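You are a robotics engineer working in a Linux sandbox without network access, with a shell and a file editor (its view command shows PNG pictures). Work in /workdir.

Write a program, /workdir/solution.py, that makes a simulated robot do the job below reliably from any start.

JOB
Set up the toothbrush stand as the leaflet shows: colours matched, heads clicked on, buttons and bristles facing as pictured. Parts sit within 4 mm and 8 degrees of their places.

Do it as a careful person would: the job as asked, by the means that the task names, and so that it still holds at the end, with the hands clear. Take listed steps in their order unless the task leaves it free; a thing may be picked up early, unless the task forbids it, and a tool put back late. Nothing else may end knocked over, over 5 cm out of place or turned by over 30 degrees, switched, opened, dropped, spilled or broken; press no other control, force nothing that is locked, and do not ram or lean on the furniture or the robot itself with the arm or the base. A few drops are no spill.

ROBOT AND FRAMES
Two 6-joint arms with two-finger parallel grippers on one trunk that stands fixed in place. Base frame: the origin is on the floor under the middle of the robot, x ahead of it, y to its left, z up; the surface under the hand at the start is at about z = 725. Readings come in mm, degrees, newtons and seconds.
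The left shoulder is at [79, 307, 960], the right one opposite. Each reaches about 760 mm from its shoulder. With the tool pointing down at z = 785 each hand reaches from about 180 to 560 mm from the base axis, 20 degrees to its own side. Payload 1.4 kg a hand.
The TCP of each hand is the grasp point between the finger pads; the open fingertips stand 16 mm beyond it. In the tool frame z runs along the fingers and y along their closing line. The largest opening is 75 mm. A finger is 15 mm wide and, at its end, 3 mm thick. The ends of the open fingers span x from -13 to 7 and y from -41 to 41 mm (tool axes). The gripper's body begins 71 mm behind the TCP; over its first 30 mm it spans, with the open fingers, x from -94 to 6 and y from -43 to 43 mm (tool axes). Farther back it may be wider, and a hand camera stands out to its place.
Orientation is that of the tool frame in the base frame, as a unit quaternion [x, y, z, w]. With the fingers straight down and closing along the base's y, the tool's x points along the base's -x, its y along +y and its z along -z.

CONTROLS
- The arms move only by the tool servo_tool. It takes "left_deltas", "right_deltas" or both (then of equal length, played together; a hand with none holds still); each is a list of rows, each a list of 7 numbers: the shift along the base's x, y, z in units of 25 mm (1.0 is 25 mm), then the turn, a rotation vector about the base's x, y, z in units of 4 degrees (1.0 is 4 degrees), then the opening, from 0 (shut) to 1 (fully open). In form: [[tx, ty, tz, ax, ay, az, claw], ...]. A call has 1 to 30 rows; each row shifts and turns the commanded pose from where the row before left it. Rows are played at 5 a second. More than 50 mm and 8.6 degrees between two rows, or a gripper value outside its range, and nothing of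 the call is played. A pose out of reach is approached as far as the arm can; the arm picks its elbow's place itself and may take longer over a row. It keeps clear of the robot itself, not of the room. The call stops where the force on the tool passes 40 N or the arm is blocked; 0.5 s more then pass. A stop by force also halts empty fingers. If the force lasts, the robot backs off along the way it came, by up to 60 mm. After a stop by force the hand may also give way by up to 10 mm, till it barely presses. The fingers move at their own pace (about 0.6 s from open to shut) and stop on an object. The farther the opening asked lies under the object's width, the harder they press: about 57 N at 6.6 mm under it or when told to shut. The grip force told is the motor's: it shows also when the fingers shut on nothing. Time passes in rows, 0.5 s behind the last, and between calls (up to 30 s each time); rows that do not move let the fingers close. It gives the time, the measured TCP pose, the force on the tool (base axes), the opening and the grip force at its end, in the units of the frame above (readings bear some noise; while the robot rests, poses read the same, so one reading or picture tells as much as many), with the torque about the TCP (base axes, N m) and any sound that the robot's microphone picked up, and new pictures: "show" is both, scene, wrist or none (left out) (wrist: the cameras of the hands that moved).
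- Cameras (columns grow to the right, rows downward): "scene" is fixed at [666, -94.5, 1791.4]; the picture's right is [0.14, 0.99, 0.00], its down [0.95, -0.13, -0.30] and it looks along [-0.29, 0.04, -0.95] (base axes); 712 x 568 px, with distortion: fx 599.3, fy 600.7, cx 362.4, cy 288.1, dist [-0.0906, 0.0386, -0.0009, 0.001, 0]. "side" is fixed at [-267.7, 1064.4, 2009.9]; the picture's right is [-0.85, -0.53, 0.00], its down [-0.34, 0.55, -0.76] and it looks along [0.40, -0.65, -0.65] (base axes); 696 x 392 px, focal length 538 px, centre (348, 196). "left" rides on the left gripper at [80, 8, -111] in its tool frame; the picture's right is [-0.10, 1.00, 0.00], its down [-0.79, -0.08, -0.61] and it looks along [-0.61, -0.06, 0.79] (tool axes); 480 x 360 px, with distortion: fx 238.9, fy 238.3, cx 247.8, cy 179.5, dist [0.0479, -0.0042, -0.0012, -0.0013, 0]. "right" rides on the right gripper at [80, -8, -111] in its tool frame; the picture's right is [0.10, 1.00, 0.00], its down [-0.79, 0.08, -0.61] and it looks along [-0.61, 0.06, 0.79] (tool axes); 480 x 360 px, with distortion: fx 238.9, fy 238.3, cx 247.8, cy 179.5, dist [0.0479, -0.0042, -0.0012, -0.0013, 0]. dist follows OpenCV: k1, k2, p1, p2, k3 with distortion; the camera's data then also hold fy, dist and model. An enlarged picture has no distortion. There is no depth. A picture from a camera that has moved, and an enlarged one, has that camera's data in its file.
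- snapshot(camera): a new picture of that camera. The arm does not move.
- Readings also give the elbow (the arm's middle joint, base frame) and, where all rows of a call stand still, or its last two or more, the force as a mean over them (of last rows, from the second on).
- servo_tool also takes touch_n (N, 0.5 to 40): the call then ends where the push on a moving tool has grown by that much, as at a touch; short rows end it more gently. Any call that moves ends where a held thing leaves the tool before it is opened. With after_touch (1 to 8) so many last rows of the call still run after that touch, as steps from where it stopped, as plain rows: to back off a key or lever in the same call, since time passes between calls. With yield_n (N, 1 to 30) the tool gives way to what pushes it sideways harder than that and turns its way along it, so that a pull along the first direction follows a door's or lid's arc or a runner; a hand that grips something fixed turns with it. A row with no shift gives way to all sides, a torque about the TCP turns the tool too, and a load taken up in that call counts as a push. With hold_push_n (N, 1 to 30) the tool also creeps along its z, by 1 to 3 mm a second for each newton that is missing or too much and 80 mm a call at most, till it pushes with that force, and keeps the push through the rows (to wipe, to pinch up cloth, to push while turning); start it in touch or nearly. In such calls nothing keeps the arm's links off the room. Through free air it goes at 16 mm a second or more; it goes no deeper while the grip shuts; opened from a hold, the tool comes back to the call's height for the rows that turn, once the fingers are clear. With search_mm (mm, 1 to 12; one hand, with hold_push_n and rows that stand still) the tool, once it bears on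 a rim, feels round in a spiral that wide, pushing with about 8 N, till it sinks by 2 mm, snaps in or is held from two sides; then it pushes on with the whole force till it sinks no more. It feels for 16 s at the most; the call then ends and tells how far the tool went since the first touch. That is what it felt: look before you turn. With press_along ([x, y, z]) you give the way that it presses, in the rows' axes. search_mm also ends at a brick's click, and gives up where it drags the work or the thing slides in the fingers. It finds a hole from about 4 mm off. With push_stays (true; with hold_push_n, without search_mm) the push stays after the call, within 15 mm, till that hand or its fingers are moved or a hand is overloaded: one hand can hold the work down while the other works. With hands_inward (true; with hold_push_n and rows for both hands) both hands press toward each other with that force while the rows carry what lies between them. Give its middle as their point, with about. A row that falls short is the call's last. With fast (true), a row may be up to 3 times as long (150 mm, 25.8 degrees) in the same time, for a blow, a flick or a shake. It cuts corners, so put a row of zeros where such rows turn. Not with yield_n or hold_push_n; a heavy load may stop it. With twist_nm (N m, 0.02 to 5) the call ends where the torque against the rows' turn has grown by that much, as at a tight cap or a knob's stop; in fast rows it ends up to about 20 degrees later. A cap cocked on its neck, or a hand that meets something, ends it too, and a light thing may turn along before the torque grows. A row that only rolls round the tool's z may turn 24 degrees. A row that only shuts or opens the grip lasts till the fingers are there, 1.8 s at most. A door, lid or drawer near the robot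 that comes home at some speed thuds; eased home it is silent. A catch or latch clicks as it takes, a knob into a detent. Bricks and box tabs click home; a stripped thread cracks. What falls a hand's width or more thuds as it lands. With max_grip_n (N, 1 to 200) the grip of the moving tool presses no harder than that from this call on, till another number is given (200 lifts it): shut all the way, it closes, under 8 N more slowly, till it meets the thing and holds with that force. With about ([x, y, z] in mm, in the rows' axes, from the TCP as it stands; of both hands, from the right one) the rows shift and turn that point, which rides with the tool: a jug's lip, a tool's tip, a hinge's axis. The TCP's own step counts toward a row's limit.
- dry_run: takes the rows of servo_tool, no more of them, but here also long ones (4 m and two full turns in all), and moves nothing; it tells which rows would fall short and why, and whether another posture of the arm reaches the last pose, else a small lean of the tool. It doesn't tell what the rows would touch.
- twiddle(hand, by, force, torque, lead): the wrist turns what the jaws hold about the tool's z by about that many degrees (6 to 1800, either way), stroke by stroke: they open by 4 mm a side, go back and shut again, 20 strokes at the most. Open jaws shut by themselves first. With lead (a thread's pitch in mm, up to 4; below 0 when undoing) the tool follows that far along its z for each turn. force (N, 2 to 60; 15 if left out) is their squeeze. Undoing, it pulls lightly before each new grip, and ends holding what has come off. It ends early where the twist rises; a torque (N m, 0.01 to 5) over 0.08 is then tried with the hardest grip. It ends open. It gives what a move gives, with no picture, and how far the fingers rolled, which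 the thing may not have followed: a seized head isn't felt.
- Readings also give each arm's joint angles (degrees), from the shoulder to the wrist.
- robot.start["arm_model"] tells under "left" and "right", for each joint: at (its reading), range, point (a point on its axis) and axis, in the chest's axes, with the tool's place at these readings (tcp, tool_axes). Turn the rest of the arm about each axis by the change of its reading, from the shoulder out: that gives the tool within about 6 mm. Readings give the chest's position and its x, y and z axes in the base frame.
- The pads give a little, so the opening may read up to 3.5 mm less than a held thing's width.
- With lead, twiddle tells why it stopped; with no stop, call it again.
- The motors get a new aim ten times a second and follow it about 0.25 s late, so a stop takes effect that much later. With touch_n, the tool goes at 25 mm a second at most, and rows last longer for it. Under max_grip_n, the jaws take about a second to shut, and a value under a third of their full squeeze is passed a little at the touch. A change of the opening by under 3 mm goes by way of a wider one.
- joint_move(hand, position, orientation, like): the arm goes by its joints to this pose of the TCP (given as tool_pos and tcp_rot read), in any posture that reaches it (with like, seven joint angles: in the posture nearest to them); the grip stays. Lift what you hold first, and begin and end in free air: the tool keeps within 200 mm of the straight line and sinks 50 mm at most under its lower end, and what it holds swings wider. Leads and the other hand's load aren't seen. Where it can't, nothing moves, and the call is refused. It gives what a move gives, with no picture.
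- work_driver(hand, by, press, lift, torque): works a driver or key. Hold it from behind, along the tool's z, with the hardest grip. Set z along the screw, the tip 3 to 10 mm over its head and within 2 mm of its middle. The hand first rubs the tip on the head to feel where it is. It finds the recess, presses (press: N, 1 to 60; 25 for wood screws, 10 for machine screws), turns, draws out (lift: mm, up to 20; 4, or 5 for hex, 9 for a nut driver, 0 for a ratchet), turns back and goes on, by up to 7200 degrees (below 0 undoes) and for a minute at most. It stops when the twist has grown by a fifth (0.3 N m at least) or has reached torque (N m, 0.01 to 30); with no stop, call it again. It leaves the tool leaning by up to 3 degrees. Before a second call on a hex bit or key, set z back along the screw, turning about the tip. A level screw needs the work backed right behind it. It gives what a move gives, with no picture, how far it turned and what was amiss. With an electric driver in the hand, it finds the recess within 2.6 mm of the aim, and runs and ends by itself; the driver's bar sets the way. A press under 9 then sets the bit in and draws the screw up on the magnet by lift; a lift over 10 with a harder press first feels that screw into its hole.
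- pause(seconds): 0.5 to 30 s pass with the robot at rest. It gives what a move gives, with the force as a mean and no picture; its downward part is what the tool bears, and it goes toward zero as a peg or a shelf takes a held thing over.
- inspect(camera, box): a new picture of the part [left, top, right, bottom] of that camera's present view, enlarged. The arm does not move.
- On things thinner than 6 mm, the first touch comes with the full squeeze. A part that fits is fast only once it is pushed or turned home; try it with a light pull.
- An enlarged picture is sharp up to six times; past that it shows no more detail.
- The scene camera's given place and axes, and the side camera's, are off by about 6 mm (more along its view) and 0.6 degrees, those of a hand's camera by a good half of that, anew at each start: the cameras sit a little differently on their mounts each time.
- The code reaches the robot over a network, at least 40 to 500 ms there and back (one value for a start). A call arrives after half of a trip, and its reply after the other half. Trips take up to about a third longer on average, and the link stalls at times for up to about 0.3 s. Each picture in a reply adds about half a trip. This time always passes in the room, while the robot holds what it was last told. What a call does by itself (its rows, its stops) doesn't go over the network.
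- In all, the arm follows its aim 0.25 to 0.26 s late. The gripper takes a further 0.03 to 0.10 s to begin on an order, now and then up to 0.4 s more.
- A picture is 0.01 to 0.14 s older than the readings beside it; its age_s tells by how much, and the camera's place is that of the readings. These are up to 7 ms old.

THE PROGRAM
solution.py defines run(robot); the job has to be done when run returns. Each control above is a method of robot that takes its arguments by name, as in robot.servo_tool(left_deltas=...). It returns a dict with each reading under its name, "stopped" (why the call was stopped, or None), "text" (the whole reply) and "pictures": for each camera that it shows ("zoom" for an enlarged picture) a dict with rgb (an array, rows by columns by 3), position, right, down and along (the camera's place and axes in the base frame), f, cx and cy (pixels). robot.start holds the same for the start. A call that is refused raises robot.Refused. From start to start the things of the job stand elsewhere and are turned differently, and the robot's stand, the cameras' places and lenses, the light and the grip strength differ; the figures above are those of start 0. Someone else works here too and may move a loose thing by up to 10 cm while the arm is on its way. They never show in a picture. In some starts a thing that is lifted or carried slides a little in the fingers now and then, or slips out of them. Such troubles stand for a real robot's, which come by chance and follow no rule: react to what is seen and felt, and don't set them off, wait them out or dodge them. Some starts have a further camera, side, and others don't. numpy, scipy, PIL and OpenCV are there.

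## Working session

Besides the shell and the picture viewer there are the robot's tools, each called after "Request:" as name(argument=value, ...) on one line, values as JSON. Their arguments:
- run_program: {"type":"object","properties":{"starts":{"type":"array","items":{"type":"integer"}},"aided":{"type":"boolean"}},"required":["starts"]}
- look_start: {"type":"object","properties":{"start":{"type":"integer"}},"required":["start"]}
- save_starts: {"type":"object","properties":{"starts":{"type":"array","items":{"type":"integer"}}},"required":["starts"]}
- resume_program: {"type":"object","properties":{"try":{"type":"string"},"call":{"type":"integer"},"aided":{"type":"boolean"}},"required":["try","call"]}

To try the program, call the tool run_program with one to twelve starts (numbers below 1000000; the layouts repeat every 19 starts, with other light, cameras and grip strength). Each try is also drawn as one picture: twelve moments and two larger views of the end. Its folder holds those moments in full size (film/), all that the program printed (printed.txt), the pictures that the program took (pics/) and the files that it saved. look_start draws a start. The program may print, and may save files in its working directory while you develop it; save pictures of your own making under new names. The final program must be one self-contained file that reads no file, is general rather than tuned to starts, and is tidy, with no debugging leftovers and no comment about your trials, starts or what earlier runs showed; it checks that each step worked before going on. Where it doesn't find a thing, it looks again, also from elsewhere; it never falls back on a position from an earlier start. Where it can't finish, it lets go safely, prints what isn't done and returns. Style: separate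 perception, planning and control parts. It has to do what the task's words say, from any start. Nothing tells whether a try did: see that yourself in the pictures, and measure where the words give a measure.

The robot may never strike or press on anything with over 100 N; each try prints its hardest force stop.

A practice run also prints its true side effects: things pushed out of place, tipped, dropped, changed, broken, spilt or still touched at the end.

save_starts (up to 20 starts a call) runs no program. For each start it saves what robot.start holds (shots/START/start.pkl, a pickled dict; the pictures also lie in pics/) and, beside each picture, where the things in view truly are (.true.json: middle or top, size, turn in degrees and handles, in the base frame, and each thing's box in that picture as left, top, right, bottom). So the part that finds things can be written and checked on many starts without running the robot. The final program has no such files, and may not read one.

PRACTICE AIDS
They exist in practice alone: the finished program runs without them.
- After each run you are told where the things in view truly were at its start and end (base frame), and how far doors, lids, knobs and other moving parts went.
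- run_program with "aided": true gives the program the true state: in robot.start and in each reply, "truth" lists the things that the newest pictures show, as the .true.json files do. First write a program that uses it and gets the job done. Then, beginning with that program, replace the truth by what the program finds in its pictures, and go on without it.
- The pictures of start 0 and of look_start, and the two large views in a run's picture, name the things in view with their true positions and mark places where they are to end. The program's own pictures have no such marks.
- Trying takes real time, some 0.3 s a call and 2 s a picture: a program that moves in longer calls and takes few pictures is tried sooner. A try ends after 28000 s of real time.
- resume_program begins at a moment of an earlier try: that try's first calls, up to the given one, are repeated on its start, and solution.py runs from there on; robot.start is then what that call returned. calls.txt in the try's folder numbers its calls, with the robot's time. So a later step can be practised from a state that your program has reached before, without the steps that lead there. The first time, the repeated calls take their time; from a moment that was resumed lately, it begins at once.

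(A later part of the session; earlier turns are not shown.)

```bash
cd /workdir; ls; ls src dev runs | head -120; wc -l src/*.py; cat solution.py
```

```text
dev
pics
runs
shots
solution.py
src
start0
tmp
dev:
__pycache__
calib.py
ctl.py
exp1.py
feas.py
feas2.py
harness.py
kin.py
lag.py
lag2.py
layout.py
load.py
offline.py
shape.json
shape.py
show.sh
topdown.py
tracer.py

runs:
002_start10
003_start16
004_start0
005_start0
006_start14
006_start15
006_start7
008_start0
008_start1
008_start13
008_start14
008_start2
008_start3
008_start4
008_start5
008_start6
008_start7
008_start8
008_start9
009_start0
010_start0
011_start0
012_start0
012_start10
012_start17
012_start19
013_start21
013_start30
013_start36
013_start38

src:
10_geometry.py
20_models.py
30_belief.py
40_vision.py
50_scene.py
60_reach.py
62_transfer.py
64_stand.py
70_driver.py
80_worker.py
90_job.py
   161 src/10_geometry.py
   165 src/20_models.py
   161 src/30_belief.py
   286 src/40_vision.py
   330 src/50_scene.py
   193 src/60_reach.py
   121 src/62_transfer.py
   137 src/64_stand.py
    95 src/70_driver.py
   324 src/80_worker.py
   109 src/90_job.py
  2082 total
import sys; sys.path.insert(0,'/workdir/dev')
from tracer import run
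```

```bash
cd /workdir; cat src/10_geometry.py src/20_models.py src/30_belief.py
```

```text
import functools
import itertools

import cv2
import numpy as np
from scipy import ndimage
from scipy.sparse.csgraph import dijkstra
from scipy.spatial import ConvexHull, KDTree
from scipy.spatial.distance import cdist
from scipy.spatial.transform import Rotation

# =====================================================================
# Geometry. Poses are 4 x 4 matrices in mm; a twist is (shift, turn in rad).
# =====================================================================

DEG = np.pi / 180
UP = np.array([0.0, 0.0, 1.0])


def norm(vectors):
    return np.linalg.norm(vectors, axis=-1)


def unit(vectors):
    return vectors / np.maximum(norm(vectors), 1e-9)[..., None]


def wrap(degrees):
    return (degrees + 180) % 360 - 180


def frame(rotation=np.eye(3), position=(0, 0, 0)):
    rotation, position = np.asarray(rotation, float), np.asarray(position, float)
    pose = np.zeros(np.broadcast_shapes(rotation.shape[:-2], position.shape[:-1]) + (4, 4))
    pose[..., :3, :3], pose[..., :3, 3], pose[..., 3, 3] = rotation, position, 1
    return pose


def shift(x=0.0, y=0.0, z=0.0):
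    return frame(position=np.stack(np.broadcast_arrays(x, y, z), -1))


def turn(axis, degrees):
    """Pose turned about axis 'x', 'y' or 'z'; degrees may be an array."""
    angle = np.asarray(degrees, float) * DEG
    i, j = {'x': (1, 2), 'y': (2, 0), 'z': (0, 1)}[axis]
    pose = np.tile(np.eye(4), angle.shape + (1, 1))
    pose[..., i, i] = pose[..., j, j] = np.cos(angle)
    pose[..., j, i], pose[..., i, j] = np.sin(angle), -np.sin(angle)
    return pose


def inverse(pose):
    back = np.swapaxes(pose[..., :3, :3], -1, -2)
    return frame(back, -(back @ pose[..., :3, 3:])[..., 0])


def apply(pose, points):
    """Points (n, 3) carried by one pose or by each of a stack of poses."""
    return points @ np.swapaxes(pose[..., :3, :3], -1, -2) + pose[..., None, :3, 3]


def from_twist(twist):
    return frame(Rotation.from_rotvec(twist[3:]).as_matrix(), twist[:3])


def to_twist(pose):
    return np.r_[pose[:3, 3], Rotation.from_matrix(pose[:3, :3]).as_rotvec()]


def adjoint(pose):
    """Carries a twist from the pose's own axes into those it is given in."""
    rotation = pose[:3, :3]
    matrix = np.zeros((6, 6))
    matrix[:3, :3] = matrix[3:, 3:] = rotation
    matrix[:3, 3:] = np.cross(pose[:3, 3], rotation.T).T
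    return matrix


def gap_between(a, b):
    """Shift (mm) and rotation vector (degrees) from pose a to pose b, in base axes."""
    return b[:3, 3] - a[:3, 3], Rotation.from_matrix(b[:3, :3] @ a[:3, :3].T).as_rotvec() / DEG


def moved(pose, offset=(0, 0, 0), rotation=(0, 0, 0)):
    """The pose shifted, and turned about its own origin, in base axes."""
    spin = Rotation.from_rotvec(np.asarray(rotation, float) * DEG).as_matrix()
    return frame(spin @ pose[..., :3, :3], pose[..., :3, 3] + offset)


def yaw_of(pose):
    return np.arctan2(pose[..., 1, 0], pose[..., 0, 0]) / DEG


def lean_of(pose):
    return np.arccos(np.clip(pose[..., 2, 2], -1, 1)) / DEG


def spread(xy, z, lean, yaw):
    """Standard deviations of a twist from mm and degrees."""
    return np.array([xy, xy, z, lean * DEG, lean * DEG, yaw * DEG])


# ---------------------------------------------------------------------
# The arms: base yaw, shoulder, elbow, wrist pitch, wrist yaw, roll (degrees)
# ---------------------------------------------------------------------

HANDS = ('left', 'right')
OTHER = {'left': 'right', 'right': 'left'}
ARM_BASE = {'left': np.array([60.0, 300.0, 960.0]), 'right': np.array([60.0, -300.0, 960.0])}
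SHOULDER, UPPER_ARM, FOREARM, WRIST, HAND = 20.0, 264.0, (245.0, 60.0), 74.0, (166.3, 44.0)
JOINT_AXES = 'zyyyzx'
JOINT_LOW = np.array([-148, -88, -88, -88, -88, -118])
JOINT_HIGH = np.array([148, 118, 85, 88, 88, 118])
LINKS = [shift(SHOULDER), shift(z=UPPER_ARM), shift(FOREARM[0], 0, FOREARM[1]), shift(WRIST), shift(),
         shift(HAND[0], 0, -HAND[1]) @ turn('y', 90)]


def arm_frames(hand, joints):
    """The frames of the six joints and, last, the tool."""
    pose, frames = frame(position=ARM_BASE[hand]), []
    for index, (axis, link) in enumerate(zip(JOINT_AXES, LINKS)):
        pose = pose @ turn(axis, joints[..., index])
        frames.append(pose)
        pose = pose @ link
    return frames + [pose]


def arm_jacobian(hand, joints):
    """Twist of the tool in its own axes for one radian of each joint."""
    *frames, tool = arm_frames(hand, joints)
    axes = np.array([pose[:3, 'xyz'.index(axis)] for pose, axis in zip(frames, JOINT_AXES)])
    levers = tool[:3, 3] - np.array([pose[:3, 3] for pose in frames])
    return np.vstack([(np.cross(axes, levers) @ tool[:3, :3]).T, (axes @ tool[:3, :3]).T])


def arm_joints(hand, tool):
    """Joint angles for tool poses, and how far (mm) the wrist is inside its reach."""
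    centre = tool[..., :3, 3] - HAND[1] * tool[..., :3, 0] - HAND[0] * tool[..., :3, 2] - ARM_BASE[hand]
    yaw = np.arctan2(centre[..., 1], centre[..., 0]) / DEG
    wrist = turn('z', -yaw) @ tool @ turn('y', -90)
    pitch = np.arctan2(-wrist[..., 2, 0], wrist[..., 0, 0])
    swing = np.arcsin(np.clip(wrist[..., 1, 0], -1, 1))
    roll = np.arctan2(-wrist[..., 1, 2], wrist[..., 1, 1])
    out = norm(centre[..., :2]) - SHOULDER - WRIST * np.cos(pitch)
    up = centre[..., 2] + WRIST * np.sin(pitch)
    span, forearm = np.hypot(out, up), np.hypot(*FOREARM)
    rise = np.arctan2(up, out) + np.arccos(np.clip(
        (UPPER_ARM ** 2 + span ** 2 - forearm ** 2) / (2 * UPPER_ARM * span), -1, 1))
    slope = np.arctan2(FOREARM[1], FOREARM[0]) - np.arctan2(up - UPPER_ARM * np.sin(rise),
                                                            out - UPPER_ARM * np.cos(rise))
    shoulder = np.pi / 2 - rise
    joints = np.stack([yaw * DEG, shoulder, slope - shoulder, pitch - slope, swing, roll], -1) / DEG
    return wrap(joints), UPPER_ARM + forearm - span


def tool_pose(position, heading, tilt):
    """Fingers down, leaning forward by tilt toward the heading, closing level."""
    return frame((turn('z', heading) @ turn('y', 180 - np.asarray(tilt)))[..., :3, :3], position)


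# =====================================================================
# Models: every thing is a list of convex solids in its own frame, with the
# origin in the middle of its foot, z up and the front toward -y.
# =====================================================================

TABLE_Z = 725.0
COLOURS = ('green', 'orange', 'purple')


class Solid:
    """A convex solid of one colour. The outline of a traced one is matched in pictures."""

    def __init__(self, colour, points, traced=True):
        hull = ConvexHull(points)
        self.colour, self.traced = colour, traced
        self.points = np.asarray(points, float)[hull.vertices]
        self.planes = np.unique(hull.equations.round(4), axis=0)
        self.centre = (self.points.min(0) + self.points.max(0)) / 2
        self.radius = norm(self.points - self.centre).max()

    def cloud(self):
        """Points all over the surface, some millimetres apart."""
        spacing, points = np.clip(self.radius / 22, 5, 12), [self.points]
        for a, b, c in self.points[ConvexHull(self.points).simplices]:
            u, v = np.meshgrid(*[np.linspace(0, 1, int(1.5 * norm(end - a) / spacing) + 2) for end in (b, c)])
            points.append(a + np.c_[u[u + v < 1.001], v[u + v < 1.001]] @ [b - a, c - a])
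        points = np.vstack(points)
        return points[np.unique((points / spacing).round(), axis=0, return_index=True)[1]]

    def bounds(self):
        """A few planes that enclose the solid."""
        if len(self.planes) <= 26:
            return self.planes
        normals = unit(np.array([n for n in itertools.product((-1, 0, 1), repeat=3) if any(n)], float))
        return np.c_[normals, -(normals @ self.points.T).max(1)]

    def entry(self, origin, rays):
        """Where each unit ray from the origin enters the solid; inf where it misses."""
        depth = np.full(len(rays), np.inf)
        offset = self.centre - origin
        near = offset @ offset - (rays @ offset) ** 2 < self.radius ** 2
        if near.any():
            slope = rays[near] @ self.planes[:, :3].T
            reach = -(self.planes[:, :3] @ origin + self.planes[:, 3]) / np.where(slope == 0, 1e-9, slope)
            enter = np.where(slope < 0, reach, -np.inf).max(1)
            leave = np.where(slope >= 0, reach, np.inf).min(1)
            depth[near] = np.where((enter < leave) & (enter > 0), enter, np.inf)
        return depth


def lathe(colour, profile, pose=np.eye(4), traced=True):
    """Solid of revolution from (radius, height) pairs."""
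    angles = np.linspace(0, 2 * np.pi, 48 if traced else 12, endpoint=False)
    rims = [np.c_[radius * np.cos(angles), radius * np.sin(angles), np.full(len(angles), z)]
            for radius, z in profile]
    return Solid(colour, apply(pose, np.vstack(rims)), traced)


def block(colour, xs, ys, zs, traced=True):
    return Solid(colour, np.array(list(itertools.product(xs, ys, zs)), float), traced)


def plate(colour, length, width, bottom, top, bevel):
    cuts = ((bevel, 0, bevel), (0, bevel, bevel), (bevel, bevel, 0))
    return Solid(colour, np.array([(sx * (length / 2 - dx), sy * (width / 2 - dy), z) for dx, dy, dz in cuts
                                   for sx in (-1, 1) for sy in (-1, 1) for z in (bottom + dz, top - dz)]))


def facing_front(z):
    """Pose whose z points to the front at this height."""
    return shift(z=z) @ turn('x', 90)


SOCKET_X = {'green': -117.5, 'orange': -62.5, 'purple': -7.5, 'white': 47.5}
PEG_X, STAND_FLOOR, SOCKET_TOP, PEG_TOP = 110.0, 12.0, 35.0, 60.0
HOLDER_X, HOLDER_FLOOR, HOLDER_TOP = (-65.0, 0.0, 65.0), 6.0, 20.0
RACK_X, RACK_Y, RACK_FLOOR, RACK_TOP = (-50.0, 0.0, 50.0), 27.5, 8.0, 22.0
SHOULDER_Z, NECK_Z, HANDLE_TOP, BUTTON_Z = 122.0, 130.0, 148.0, 82.0


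def stand_solids():
    sockets = [lathe(colour, [(radius, STAND_FLOOR), (radius, SOCKET_TOP)], shift(x))
               for (colour, x), radius in zip(SOCKET_X.items(), (18.7, 18.7, 18.7, 19.2))]
    return [plate('slate', 305, 80, 0, STAND_FLOOR, 1.5), *sockets,
            lathe('steel', [(6, STAND_FLOOR), (6, PEG_TOP)], shift(PEG_X), traced=False)]


def holder_solids():
    cups = [lathe('white', [(19, 4), (19, HOLDER_TOP)], shift(x), traced=False) for x in HOLDER_X]
    return [plate('white', 200, 70, 1, 4, 0.5), *cups]


def rack_solids():
    pegs = [lathe('white', [(2.5, RACK_FLOOR), (2.5, RACK_TOP)], shift(x, y), traced=False)
            for x in RACK_X for y in (-RACK_Y, RACK_Y)]
    return [plate('sky', 150, 100, RACK_FLOOR - 3, RACK_FLOOR, 1), *pegs]


def handle_solids(colour):
    return [lathe(colour, [(13.5, 0), (13.5, 90), (12, 110.5), (9.4, SHOULDER_Z)]),
            lathe('white', [(5, SHOULDER_Z), (5, NECK_Z - 1), (4, NECK_Z)]),
            lathe('steel', [(1.9, NECK_Z), (1.9, HANDLE_TOP)], traced=False),
            lathe('white', [(5, 13.2), (5, 14.5)], facing_front(BUTTON_Z))]


def ring_solids(colour):
    return [lathe(colour, [(9, 0), (9, 8)])]


def head_solids():
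    return [lathe('white', [(7, 0), (6.6, 20), (4.1, 33)]),
            lathe('white', [(4.1, 33), (3.2, 60)]),
            lathe('bristle', [(3, -4), (5.5, -2.5), (6.3, 0), (6.2, 12.8)], facing_front(64.5))]


def dispenser_solids():
    return [lathe('white', [(14, 0), (14, 33)]), lathe('teal', [(14, 33), (14, 43)]),
            lathe('white', [(14, 43), (14, 95), (12, 98)]), lathe('teal', [(12, 98), (12, 107.5), (9.2, 116)])]


def beaker_solids():
    return [lathe('yellow', [(28, 0), (23.8, 75), (23, 76)])]


def leaflet_solids():
    return [Solid('white', np.array([(x, y, z) for x in (-210, 210) for y, z in ((0, 0), (193, 0), (135, 265))]), False)]


def finger_solids(side, offset=0.0):
    """One finger in the tool's axes with its pad at y = side * offset."""
    def piece(sections, traced):
        return Solid('dark', np.array([(x, side * (y + offset), z) for z, xs, ys in sections for x in xs for y in ys]),
                     traced)

    knuckle, middle = (-12, (-31, 6.5), (0, 6.7)), (-40, (-58, 6.5), (1.8, 18.5))
    return [piece([(16, (-3.5, 5.5), (0.3, 2.3)), (14.5, (-6, 6.5), (0, 3)), knuckle], True),
            piece([knuckle, middle], False),
            piece([middle, (-53, (-90, 6.5), (2.6, 24)), (-66, (-94, 6.5), (3, 24))], False)]


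def hand_solids(hand):
    """The gripper without its fingers, and the camera on its stalk, in the tool's axes."""
    y = 8 if hand == 'left' else -8
    camera = apply(shift(80, y, -111) @ turn('y', -38), np.array(list(itertools.product((-13, 13), repeat=3))))
    return [block('dark', (-94, 8), (-43, 43), (-101, -66), traced=False),
            block('dark', (-98, -14), (-30, 30), (-200, -101), traced=False),
            block('dark', (-14, 66), (min(y, 0) - 6, max(y, 0) + 6), (-128, -106), traced=False),
            Solid('dark', camera, False)]


FINGER_SOLIDS = {side: finger_solids(side) for side in (-1, 1)}


def placed_fingers(tool, opening):
    return [(solid, tool @ shift(y=side * opening / 2)) for side, solids in FINGER_SOLIDS.items() for solid in solids]


# Upper arm, forearm and wrist, each with the number of the joint frame that carries it.
ARM_SOLIDS = [(1, block('dark', (-38, 38), (-45, 45), (-30, 300), traced=False)),
              (2, block('dark', (-35, 280), (-42, 42), (20, 98), traced=False)),
              (3, block('dark', (-35, 112), (-38, 38), (-32, 98), traced=False))]


# =====================================================================
# Perception, part 1: one Kalman filter over the errors of the arms and the
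# cameras and over the poses of all things.
# =====================================================================


class Node:
    """A frame that hangs on a parent (None: the room) and may have solids."""

    def __init__(self, name, local, parent=None, solids=()):
        self.name, self.local, self.parent, self.solids = name, local, parent, list(solids)
        self.slots = None

    @property
    def pose(self):
        return self.local if self.parent is None else self.parent.pose @ self.local

    def jacobian(self, size):
        """Twist of this frame, in its own axes, for a change of each state."""
        matrix = np.zeros((6, size))
        if self.parent is not None:
            matrix += adjoint(inverse(self.local)) @ self.parent.jacobian(size)
        if self.slots is not None:
            matrix[:, self.slots] += np.eye(6)
        return matrix

    def correct(self, change):
        self.local = self.local @ from_twist(change)

    def rides_on(self, node):
        return self is node or (self.parent is not None and self.parent.rides_on(node))


class Hand(Node):
    """The true tool frame. Its states are the joints' offsets, a steady error and a drifting error in base
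    axes, and the play of the base joint."""

    DEVIATION = np.r_[np.full(6, 1.6 * DEG), spread(6.5, 6.5, 0.6, 0.6), spread(1.6, 1.6, 0.25, 0.25), 0.1 * DEG]

    def __init__(self, name, reading):
        super().__init__(name, reading, solids=hand_solids(name))
        self.errors, self.reading, self.opening, self.held = np.zeros(len(self.DEVIATION)), reading, 0.0, None

    def _bend(self, joints):
        """How far the joints truly are from what their motors read."""
        pitch, bend = joints[..., 1:4].sum(-1) * DEG, np.zeros(joints.shape) + self.errors[:6] / DEG
        bend[..., 0] += self.errors[18] / DEG
        bend[..., 3] += 0.8 * np.cos(pitch)
        bend[..., 4] -= 0.84 * np.sin(pitch) * np.sin(joints[..., 4] * DEG)
        return bend

    def frames_at(self, joints):
        """The true frames of the links and, last, of the tool at these motor readings."""
        error = self.errors[6:12] + self.errors[12:18]
        return [moved(pose, error[:3], error[3:] / DEG) for pose in arm_frames(self.name, joints + self._bend(joints))]

    def joints_for(self, poses):
        """What the motors must read for the tool to be truly at these poses; nan where it is out of reach."""
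        error = self.errors[6:12] + self.errors[12:18]
        joints, slack = arm_joints(self.name, moved(poses, -error[:3], -error[3:] / DEG))
        joints = joints - self._bend(joints - self._bend(joints))
        return np.where(slack[..., None] > 0, joints, np.nan)

    @property
    def joints(self):
        return arm_joints(self.name, self.reading)[0]

    def jacobian(self, size):
        joints = arm_jacobian(self.name, self.joints + self._bend(self.joints))
        base = adjoint(frame(self.local[:3, :3].T))
        matrix = np.zeros((6, size))
        matrix[:, self.slots] = np.hstack([joints, base, base, joints[:, :1]])
        return matrix

    def correct(self, change):
        self.errors = self.errors + change
        self.local = self.frames_at(self.joints)[-1]

    def take_reading(self, reading, belief):
        offset, rotation = gap_between(self.reading, reading)
        self.reading = reading
        way = norm(offset) + 3 * norm(rotation)
        keep = np.ones(len(self.errors))
        if way > 0.6:
            keep[12:18], keep[18] = np.exp(-way / 400), np.exp(-way / 1.5)
        belief.fade(self, keep, self.DEVIATION)
        self.correct((keep - 1) * self.errors)

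    def fingers(self):
        return finger_solids(-1, self.opening / 2) + finger_solids(1, self.opening / 2)

    def placed(self, joints=None, opening=None):
        """All solids of this arm with their poses, as it is now or at other readings."""
        frames = self.frames_at(self.joints if joints is None else joints)
        return ([(solid, frames[link]) for link, solid in ARM_SOLIDS] + [(solid, frames[-1]) for solid in self.solids]
                + placed_fingers(frames[-1], self.opening if opening is None else opening))


class Belief:
    def __init__(self):
        self.nodes, self.covariance = [], np.zeros((0, 0))

    def add(self, node, deviation):
        size = len(self.covariance)
        node.slots = np.arange(size, size + len(deviation))
        self.covariance = np.pad(self.covariance, (0, len(deviation)))
        self.nodes.append(node)
        self.loosen(node, deviation)
        return node

    def loosen(self, node, deviation):
        """Adds doubt, given as standard deviations or as a covariance."""
        self.covariance[np.ix_(node.slots, node.slots)] += deviation if deviation.ndim == 2 else np.diag(deviation ** 2)

    def fade(self, node, keep, deviation):
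        """Keeps only a share of what is known of each of the node's states."""
        self.covariance[node.slots, :] *= keep[:, None]
        self.covariance[:, node.slots] *= keep
        self.loosen(node, deviation * np.sqrt(1 - keep ** 2))

    def reset(self, node, parent, local, deviation):
        """Forgets all that was known of a node and starts it anew."""
        node.parent, node.local = parent, local
        self.fade(node, np.zeros(6), deviation)

    def relative(self, node, reference):
        """Pose of the node in the reference's frame (None: the room), with its Jacobian."""
        size = len(self.covariance)
        if reference is None:
            return node.pose, node.jacobian(size)
        pose = inverse(reference.pose) @ node.pose
        return pose, node.jacobian(size) - adjoint(inverse(pose)) @ reference.jacobian(size)

    def doubt(self, node, reference):
        jacobian = self.relative(node, reference)[1]
        return jacobian @ self.covariance @ jacobian.T

    def hang(self, node, parent, change=np.eye(4)):
        """From now on the node moves with this parent; it stays where it is, but for a change in its own axes."""
        local, jacobian = self.relative(node, parent)
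        node.parent, node.local, jacobian = parent, local @ change, adjoint(inverse(change)) @ jacobian
        self.covariance[node.slots, :] = jacobian @ self.covariance
        self.covariance[:, node.slots] = self.covariance @ jacobian.T

    def update(self, jacobian, information, pull):
        """Takes in a measurement of jacobian @ state, given as information and information @ value."""
        shared = self.covariance @ jacobian.T
        gain = shared @ np.linalg.inv(np.eye(len(pull)) + information @ jacobian @ shared)
        change = gain @ pull
        self.covariance -= gain @ information @ shared.T
        self.covariance = (self.covariance + self.covariance.T) / 2
        for node in self.nodes:
            node.correct(change[node.slots])

    def pin(self, node, reference, pose, deviation):
        """Takes in that the node lies at this pose in the reference's frame."""
        now, jacobian = self.relative(node, reference)
        information = np.diag(1 / np.square(deviation))
        self.update(jacobian, information, information @ to_twist(inverse(now) @ pose))
```

```bash
cd /workdir; cat src/40_vision.py
```

```text
# =====================================================================
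# Perception, part 2: colours in a picture, and outlines matched to it.
# =====================================================================

# Colours as (log red/green, log blue/green, log brightness) against the table's wood: mean, deviation.
PALETTE = {
    'wood': ((0.005, -0.005, -0.06), (0.03, 0.04, 0.2)),
    'green': ((-0.52, -0.08, -0.6), (0.12, 0.08, 0.33)),
    'orange': ((0.34, -0.31, -0.55), (0.08, 0.11, 0.33)),
    'purple': ((0.09, 0.63, -0.6), (0.06, 0.11, 0.33)),
    'yellow': ((0.0, -0.41, -0.2), (0.04, 0.08, 0.28)),
    'teal': ((-0.59, 0.35, -0.26), (0.1, 0.045, 0.22)),
    'blue': ((-0.5, 0.55, -0.6), (0.13, 0.08, 0.28)),
    'white': ((-0.12, 0.19, 0.05), (0.035, 0.045, 0.27)),
    'sky': ((-0.275, 0.3, 0.02), (0.03, 0.03, 0.17)),
    'slate': ((-0.16, 0.26, -0.62), (0.028, 0.04, 0.22)),
    'black': ((-0.1, 0.18, -1.25), (0.04, 0.06, 0.33)),
}


def colour_features(rgb):
    logs = np.log(np.asarray(rgb, np.float32) + 6)
    red, green, blue = logs[..., 0], logs[..., 1], logs[..., 2]
    return np.stack([red - green, blue - green, (red + green + blue) / 3], -1)


def wood_colour(pictures):
    """The commonest warm colour in the pictures: the table, which serves as the white balance."""
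    features = np.vstack([colour_features(picture['rgb'][::4, ::4]).reshape(-1, 3) for picture in pictures])
    warm = features[(features[:, 0] - features[:, 1] > 0.24) & (features[:, 2] > 4.0)]
    if not len(warm):
        return None
    colour = np.median(warm, 0)
    for _ in range(5):
        colour = np.median(warm[np.argsort(norm((warm - colour) * (1, 1, 0.1)))[:len(warm) // 2 + 1]], 0)
    return colour


def picture_pose(picture):
    axes = np.column_stack([picture['right'], picture['down'], picture['along']])
    return frame(Rotation.from_matrix(axes).as_matrix(), picture['position'])


def sample(image, pixels):
    """Bilinear samples of an image at an array (..., 2) of pixels."""
    flat = pixels.reshape(-1, 2).astype(np.float32)
    rows = np.resize(flat, (len(flat) // 1024 + 1, 1024, 2))
    values = cv2.remap(image, rows, None, cv2.INTER_LINEAR, borderMode=cv2.BORDER_REPLICATE)
    return values.reshape(-1, *image.shape[2:])[:len(flat)].reshape(pixels.shape[:-1] + image.shape[2:])


class View:
    """A picture without distortion, with each pixel's share in each colour."""

    def __init__(self, picture, camera, wood):
        self.camera, self.focal = camera, float(picture['f'])
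        self.centre = np.array([picture['cx'], picture['cy']]) - 0.5
        self.rgb = picture['rgb'].astype(np.float32)
        self.size = np.array(self.rgb.shape[1::-1])
        valid = np.ones(self.rgb.shape[:2], np.float32)
        if picture.get('dist') is not None:
            lens, ideal = (np.array([[self.focal, 0, self.centre[0]], [0, fy, self.centre[1]], [0, 0, 1]])
                           for fy in (picture['fy'], self.focal))
            maps = cv2.initUndistortRectifyMap(lens, np.array(picture['dist'], float), None, ideal,
                                               tuple(map(int, self.size)), cv2.CV_32FC1)
            self.rgb = cv2.remap(self.rgb, *maps, cv2.INTER_CUBIC, borderMode=cv2.BORDER_REPLICATE).clip(0, 255)
            valid = cv2.remap(valid, *maps, cv2.INTER_NEAREST)
        self.inland = cv2.erode(valid, np.ones((9, 9), np.uint8), borderValue=0)
        self.features = colour_features(cv2.GaussianBlur(self.rgb, (0, 0), 0.7)) - wood.astype(np.float32)
        likelihood = {name: (1 + np.square((self.features - np.float32(mean)) / np.float32(deviation)).sum(-1) / 8)
                      ** -5.5 / np.float32(np.prod(deviation)) for name, (mean, deviation) in PALETTE.items()}
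        total = sum(likelihood.values()) + 0.5
        self.share = {name: value / total for name, value in likelihood.items()}
        self.share['bristle'] = self.share['blue'] + self.share['white']
        self.share['dark'] = self.share['black'] + self.share['slate']

    def project(self, points):
        return self.centre + self.focal * points[..., :2] / np.maximum(points[..., 2:], 1)

    def rays(self, pixels):
        flat = (pixels - self.centre) / self.focal
        return unit(np.concatenate([flat, np.ones(flat.shape[:-1] + (1,))], -1))

    def contains(self, pixels):
        return sample(self.inland, pixels.clip(-1, 2000)) > 0.5

    def silhouette(self, solid, pose):
        """The outline of a solid as a convex polygon; None if it reaches behind the camera."""
        seen = apply(pose, solid.points)
        return cv2.convexHull(self.project(seen).astype(np.float32)) if seen[:, 2].min() > 10 else None

    def mask(self, placed):
        """The pixels that these solids cover."""
        image = np.zeros(self.rgb.shape[:2], np.uint8)
        for solid, pose in placed:
            if (polygon := self.silhouette(solid, pose)) is not None:
                cv2.fillConvexPoly(image, polygon.round().astype(np.int32), 1)
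        return image

    def blobs(self, colour, hidden):
        """Patches of one colour, as convex polygons."""
        image = ((self.share[colour] > 0.5) & (hidden == 0) & (self.inland > 0)).astype(np.uint8)
        contours = cv2.findContours(image, cv2.RETR_EXTERNAL, cv2.CHAIN_APPROX_SIMPLE)[0]
        hulls = [cv2.convexHull(contour).astype(np.float32) for contour in contours if cv2.contourArea(contour) > 8]
        return sorted(hulls, key=cv2.contourArea)[::-1][:12]

    def motion(self, pose, points):
        """How the pixels of a thing's points move with its twist: (n, 2, 6)."""
        seen = apply(pose, points)
        lens = np.zeros((len(points), 2, 3))
        lens[:, 0, 0] = lens[:, 1, 1] = 1
        lens[:, :, 2] = -seen[:, :2] / seen[:, 2:]
        linear = lens * (self.focal / seen[:, 2])[:, None, None] @ pose[:3, :3]
        return np.concatenate([linear, np.cross(points[:, None], linear)], -1)


def first_hits(rays, placed):
    """For rays from the camera: depth and index of the nearest of (solid, pose in the camera's frame)."""
    depth, index = np.full(len(rays), np.inf), np.full(len(rays), -1)
    for number, (solid, pose) in enumerate(placed):
        entry = solid.entry(-pose[:3, 3] @ pose[:3, :3], rays @ pose[:3, :3])
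        nearer = entry < depth
        depth[nearer], index[nearer] = entry[nearer], number
    return depth, index


class Outline:
    """Points on the visible outline of a thing, with outward normals and the colour inside."""

    def __init__(self, view, solids, pose, others):
        placed = [(solid, pose) for solid in solids] + others
        pieces = [piece for number, solid in enumerate(solids)
                  if solid.traced and (piece := self._trace(view, solid, pose, number)) is not None]
        if not pieces:
            self.points = np.zeros((0, 3))
            return
        points, normals, owner, inset, pitch = (np.concatenate(column) for column in zip(*pieces))
        seen = apply(pose, points)
        pixels, step = view.project(seen), normals * inset[:, None]
        depth, hit = first_hits(view.rays(np.vstack([pixels - step, pixels + step])), placed)
        inner, outer = np.split(hit, 2)
        colours = np.array([solid.colour for solid, _ in placed] + ['nothing'])
        covered = (outer >= len(solids)) & (depth[len(points):] < norm(seen) - 4)
        keep = (inner == owner) & (colours[outer] != colours[owner]) & ~covered
        self.points, self.normals, self.inset, self.pitch = points[keep], normals[keep], inset[keep], pitch[keep]
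        self.owner, self.colours = owner[keep], colours[owner[keep]]

    @staticmethod
    def _trace(view, solid, pose, number):
        seen = apply(pose, solid.points)
        if seen[:, 2].min() < 10:
            return None
        pixels = view.project(seen)
        order = cv2.convexHull(pixels.astype(np.float32), returnPoints=False).ravel()
        corners, ends = pixels[order], np.roll(order, -1)
        sides = pixels[ends] - corners
        lengths = norm(sides)
        thickness = 2 * cv2.contourArea(corners.astype(np.float32)) / lengths.sum()
        spacing = np.clip(min(lengths.sum(), 1500) / 120, 2, None)
        along = np.arange(spacing / 2, lengths.sum(), spacing)
        side = np.searchsorted(np.cumsum(lengths), along)
        part = (along - (np.cumsum(lengths) - lengths)[side]) / lengths[side]
        first, last = order[side], ends[side]
        part = part * seen[first, 2] / (part * seen[first, 2] + (1 - part) * seen[last, 2])
        points = solid.points[first] + part[:, None] * (solid.points[last] - solid.points[first])
        normals = unit(sides[side]) @ [[0, -1], [1, 0]]
        seen = apply(pose, points)
        keep = view.contains(view.project(seen))
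        if thickness < 1.2 or not keep.any():
            return None
        count = keep.sum()
        return (points[keep], normals[keep], np.full(count, number),
                np.full(count, np.clip(0.5 * thickness, 1.3, 3.0)), spacing * seen[keep, 2] / view.focal)

    def __len__(self):
        return len(self.points)

    def shares(self, view, pixels):
        """Each point's own colour's share at pixels (n, ..., 2)."""
        values = np.zeros(pixels.shape[:-1], np.float32)
        for colour in set(self.colours):
            chosen = self.colours == colour
            values[chosen] = sample(view.share[colour], pixels[chosen])
        return values

    def sides(self, view, pixels, least=0.0):
        """The share of its own colour just inside and just outside each point, at pixels (n, k, 2)."""
        step = (self.normals * np.maximum(self.inset, least)[:, None])[:, None]
        return self.shares(view, pixels - step), self.shares(view, pixels + step)

    def edges(self, view, pixels, reach):
        """The best edge near each pixel along its normal: offset and quality from 0 to 1."""
        offsets = np.arange(-2 * reach - 3, 2 * reach + 3.1, 0.5)
        line = pixels[:, None] + offsets[:, None] * self.normals[:, None]
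        across = (self.normals @ [[0, 1], [-1, 0]])[:, None]
        profile = sum(sample(view.rgb, line + side * across) for side in (-0.8, 0, 0.8)) / 3
        slope = 2 * ndimage.gaussian_filter1d(profile, 1.5, axis=1, order=1)
        strength = np.sqrt(np.square(slope).sum(-1) - 0.6 * np.square(slope.sum(-1)) / 3)
        before, middle, after = strength[:, :-2], strength[:, 1:-1], strength[:, 2:]
        inside, outside = self.sides(view, line[:, 1:-1])
        quality = ((middle > before) & (middle >= after)) * middle ** 2 / (middle ** 2 + 6) \
            * np.sqrt((inside * (1 - 0.95 * outside)).clip(0, 1))
        best = (quality * np.sqrt(middle) * np.exp(-0.5 * (offsets[1:-1] / reach) ** 2)).argmax(1)
        at = np.arange(len(best)), best
        fine = 0.25 * (before[at] - after[at]) / np.minimum(before[at] - 2 * middle[at] + after[at], -1e-6)
        return offsets[1:-1][best] + fine.clip(-0.25, 0.25), quality[at]


class Match:
    """A thing's outline fitted to a view, starting from its expected pose in the camera's frame.

    twist is the correction to that pose, information what the view tells of it, support the share of the
    visible outline that was found, and filled the share that has the thing's colour inside."""

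    def __init__(self, view, solids, pose, doubt, others):
        self.twist, self.information, self.support, self.count = np.zeros(6), np.zeros((6, 6)), 0.0, 0
        self.pull, self.surprise, self.filled = np.zeros(6), 0.0, 0.0
        outline = Outline(view, solids, pose, others)
        if len(outline) < 8:
            return
        prior = np.linalg.inv(doubt + np.diag(spread(0.02, 0.02, 0.01, 0.01) ** 2))
        slide, blur = self._slide(view, outline, pose, doubt)
        for round_, reach in enumerate((np.clip(blur, 2.5, 12), np.clip(blur / 2, 2, 6), 2.0, 1.5)):
            now = pose @ from_twist(self.twist)
            if round_ in (1, 3):
                outline = Outline(view, solids, now, others)
                if len(outline) < 8:
                    self.count = 0
                    return
            self._fit(view, outline, now, prior, slide if round_ == 0 else np.zeros(2), reach)
        self.outline, self.surprise = outline, self.twist @ prior @ self.twist
        self.certain = self.count >= 60 or (blur < 2 and norm(slide) < 4)

    def blurred(self, deviation):
        """Information and pull with the model's own error taken into account."""
        share = np.linalg.inv(np.eye(6) + self.information * deviation ** 2)
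        return share @ self.information, share @ self.pull

    @staticmethod
    def _slide(view, outline, pose, doubt):
        """The shift of the whole outline that fits best, and how much it may still be out of shape."""
        motion = view.motion(pose, outline.points)
        common = motion.mean(0)
        scatter = common @ doubt @ common.T + np.eye(2)
        rest = np.einsum('ni,nij->nj', outline.normals, motion - common)
        blur = 1.5 * np.sqrt(np.percentile(np.einsum('ni,ij,nj->n', rest, doubt, rest), 80))
        pixels = view.project(apply(pose, outline.points))
        slide, span = np.zeros(2), np.minimum(3.5 * np.sqrt(np.diag(scatter)), 150)
        while True:
            step = max(1.0, span.max() / 16)
            slides = slide + np.stack(np.meshgrid(*[np.arange(-(s // step), s // step + 1) * step for s in span]),
                                      -1).reshape(-1, 2)
            inside, outside = outline.sides(view, pixels[:, None] + slides, 0.7 * max(step, blur))
            score = (inside - outside).mean(0)
            score -= 0.008 * np.einsum('ni,ij,nj->n', slides, np.linalg.inv(scatter), slides)
            slide = slides[score.argmax()]
            if step <= 1.5:
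                return slide, blur
            span = np.full(2, 1.5 * step)

    def _fit(self, view, outline, now, prior, slide, reach):
        seen = apply(now, outline.points)
        offsets, quality = outline.edges(view, view.project(seen) + slide, reach)
        rows = np.einsum('ni,nij->nj', outline.normals, view.motion(now, outline.points))
        wanted = offsets + outline.normals @ slide + rows @ self.twist
        rows = np.c_[rows, np.ones(len(rows))]                  # the last unknown: how far all edges swell
        noise = np.hypot(0.3, 0.08 * view.focal / seen[:, 2])
        weight = quality * np.minimum(outline.pitch / 8, 1) / noise ** 2
        prior = np.pad(prior, (0, 1))
        prior[6, 6] = 1 / 0.3 ** 2
        miss = offsets
        for scale in np.geomspace(2 * reach, max(reach / 2, 0.7), 6):
            trust = weight / (1 + (miss / np.maximum(scale, 1.5 * noise)) ** 2) ** 2
            normal, pull = rows.T * trust @ rows, rows.T * trust @ wanted
            solution = np.linalg.solve(normal + prior, pull)
            miss = wanted - rows @ solution
        swell = normal[:6, 6] / (normal[6, 6] + prior[6, 6])
        self.twist = solution[:6]
        self.information, self.pull = normal[:6, :6] - np.outer(swell, normal[6, :6]), pull[:6] - swell * pull[6]
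        self.found = (quality > 0.25) & (np.abs(miss) < np.maximum(1.2, 3 * noise))
        inside, outside = outline.sides(view, view.project(seen)[:, None])
        self.count = (self.found | (np.minimum(inside, outside)[:, 0] < 0.5)).sum()
        self.filled = inside.mean()
        self.support, self.miss = self.found.sum() / max(self.count, 1), miss + solution[6]
```

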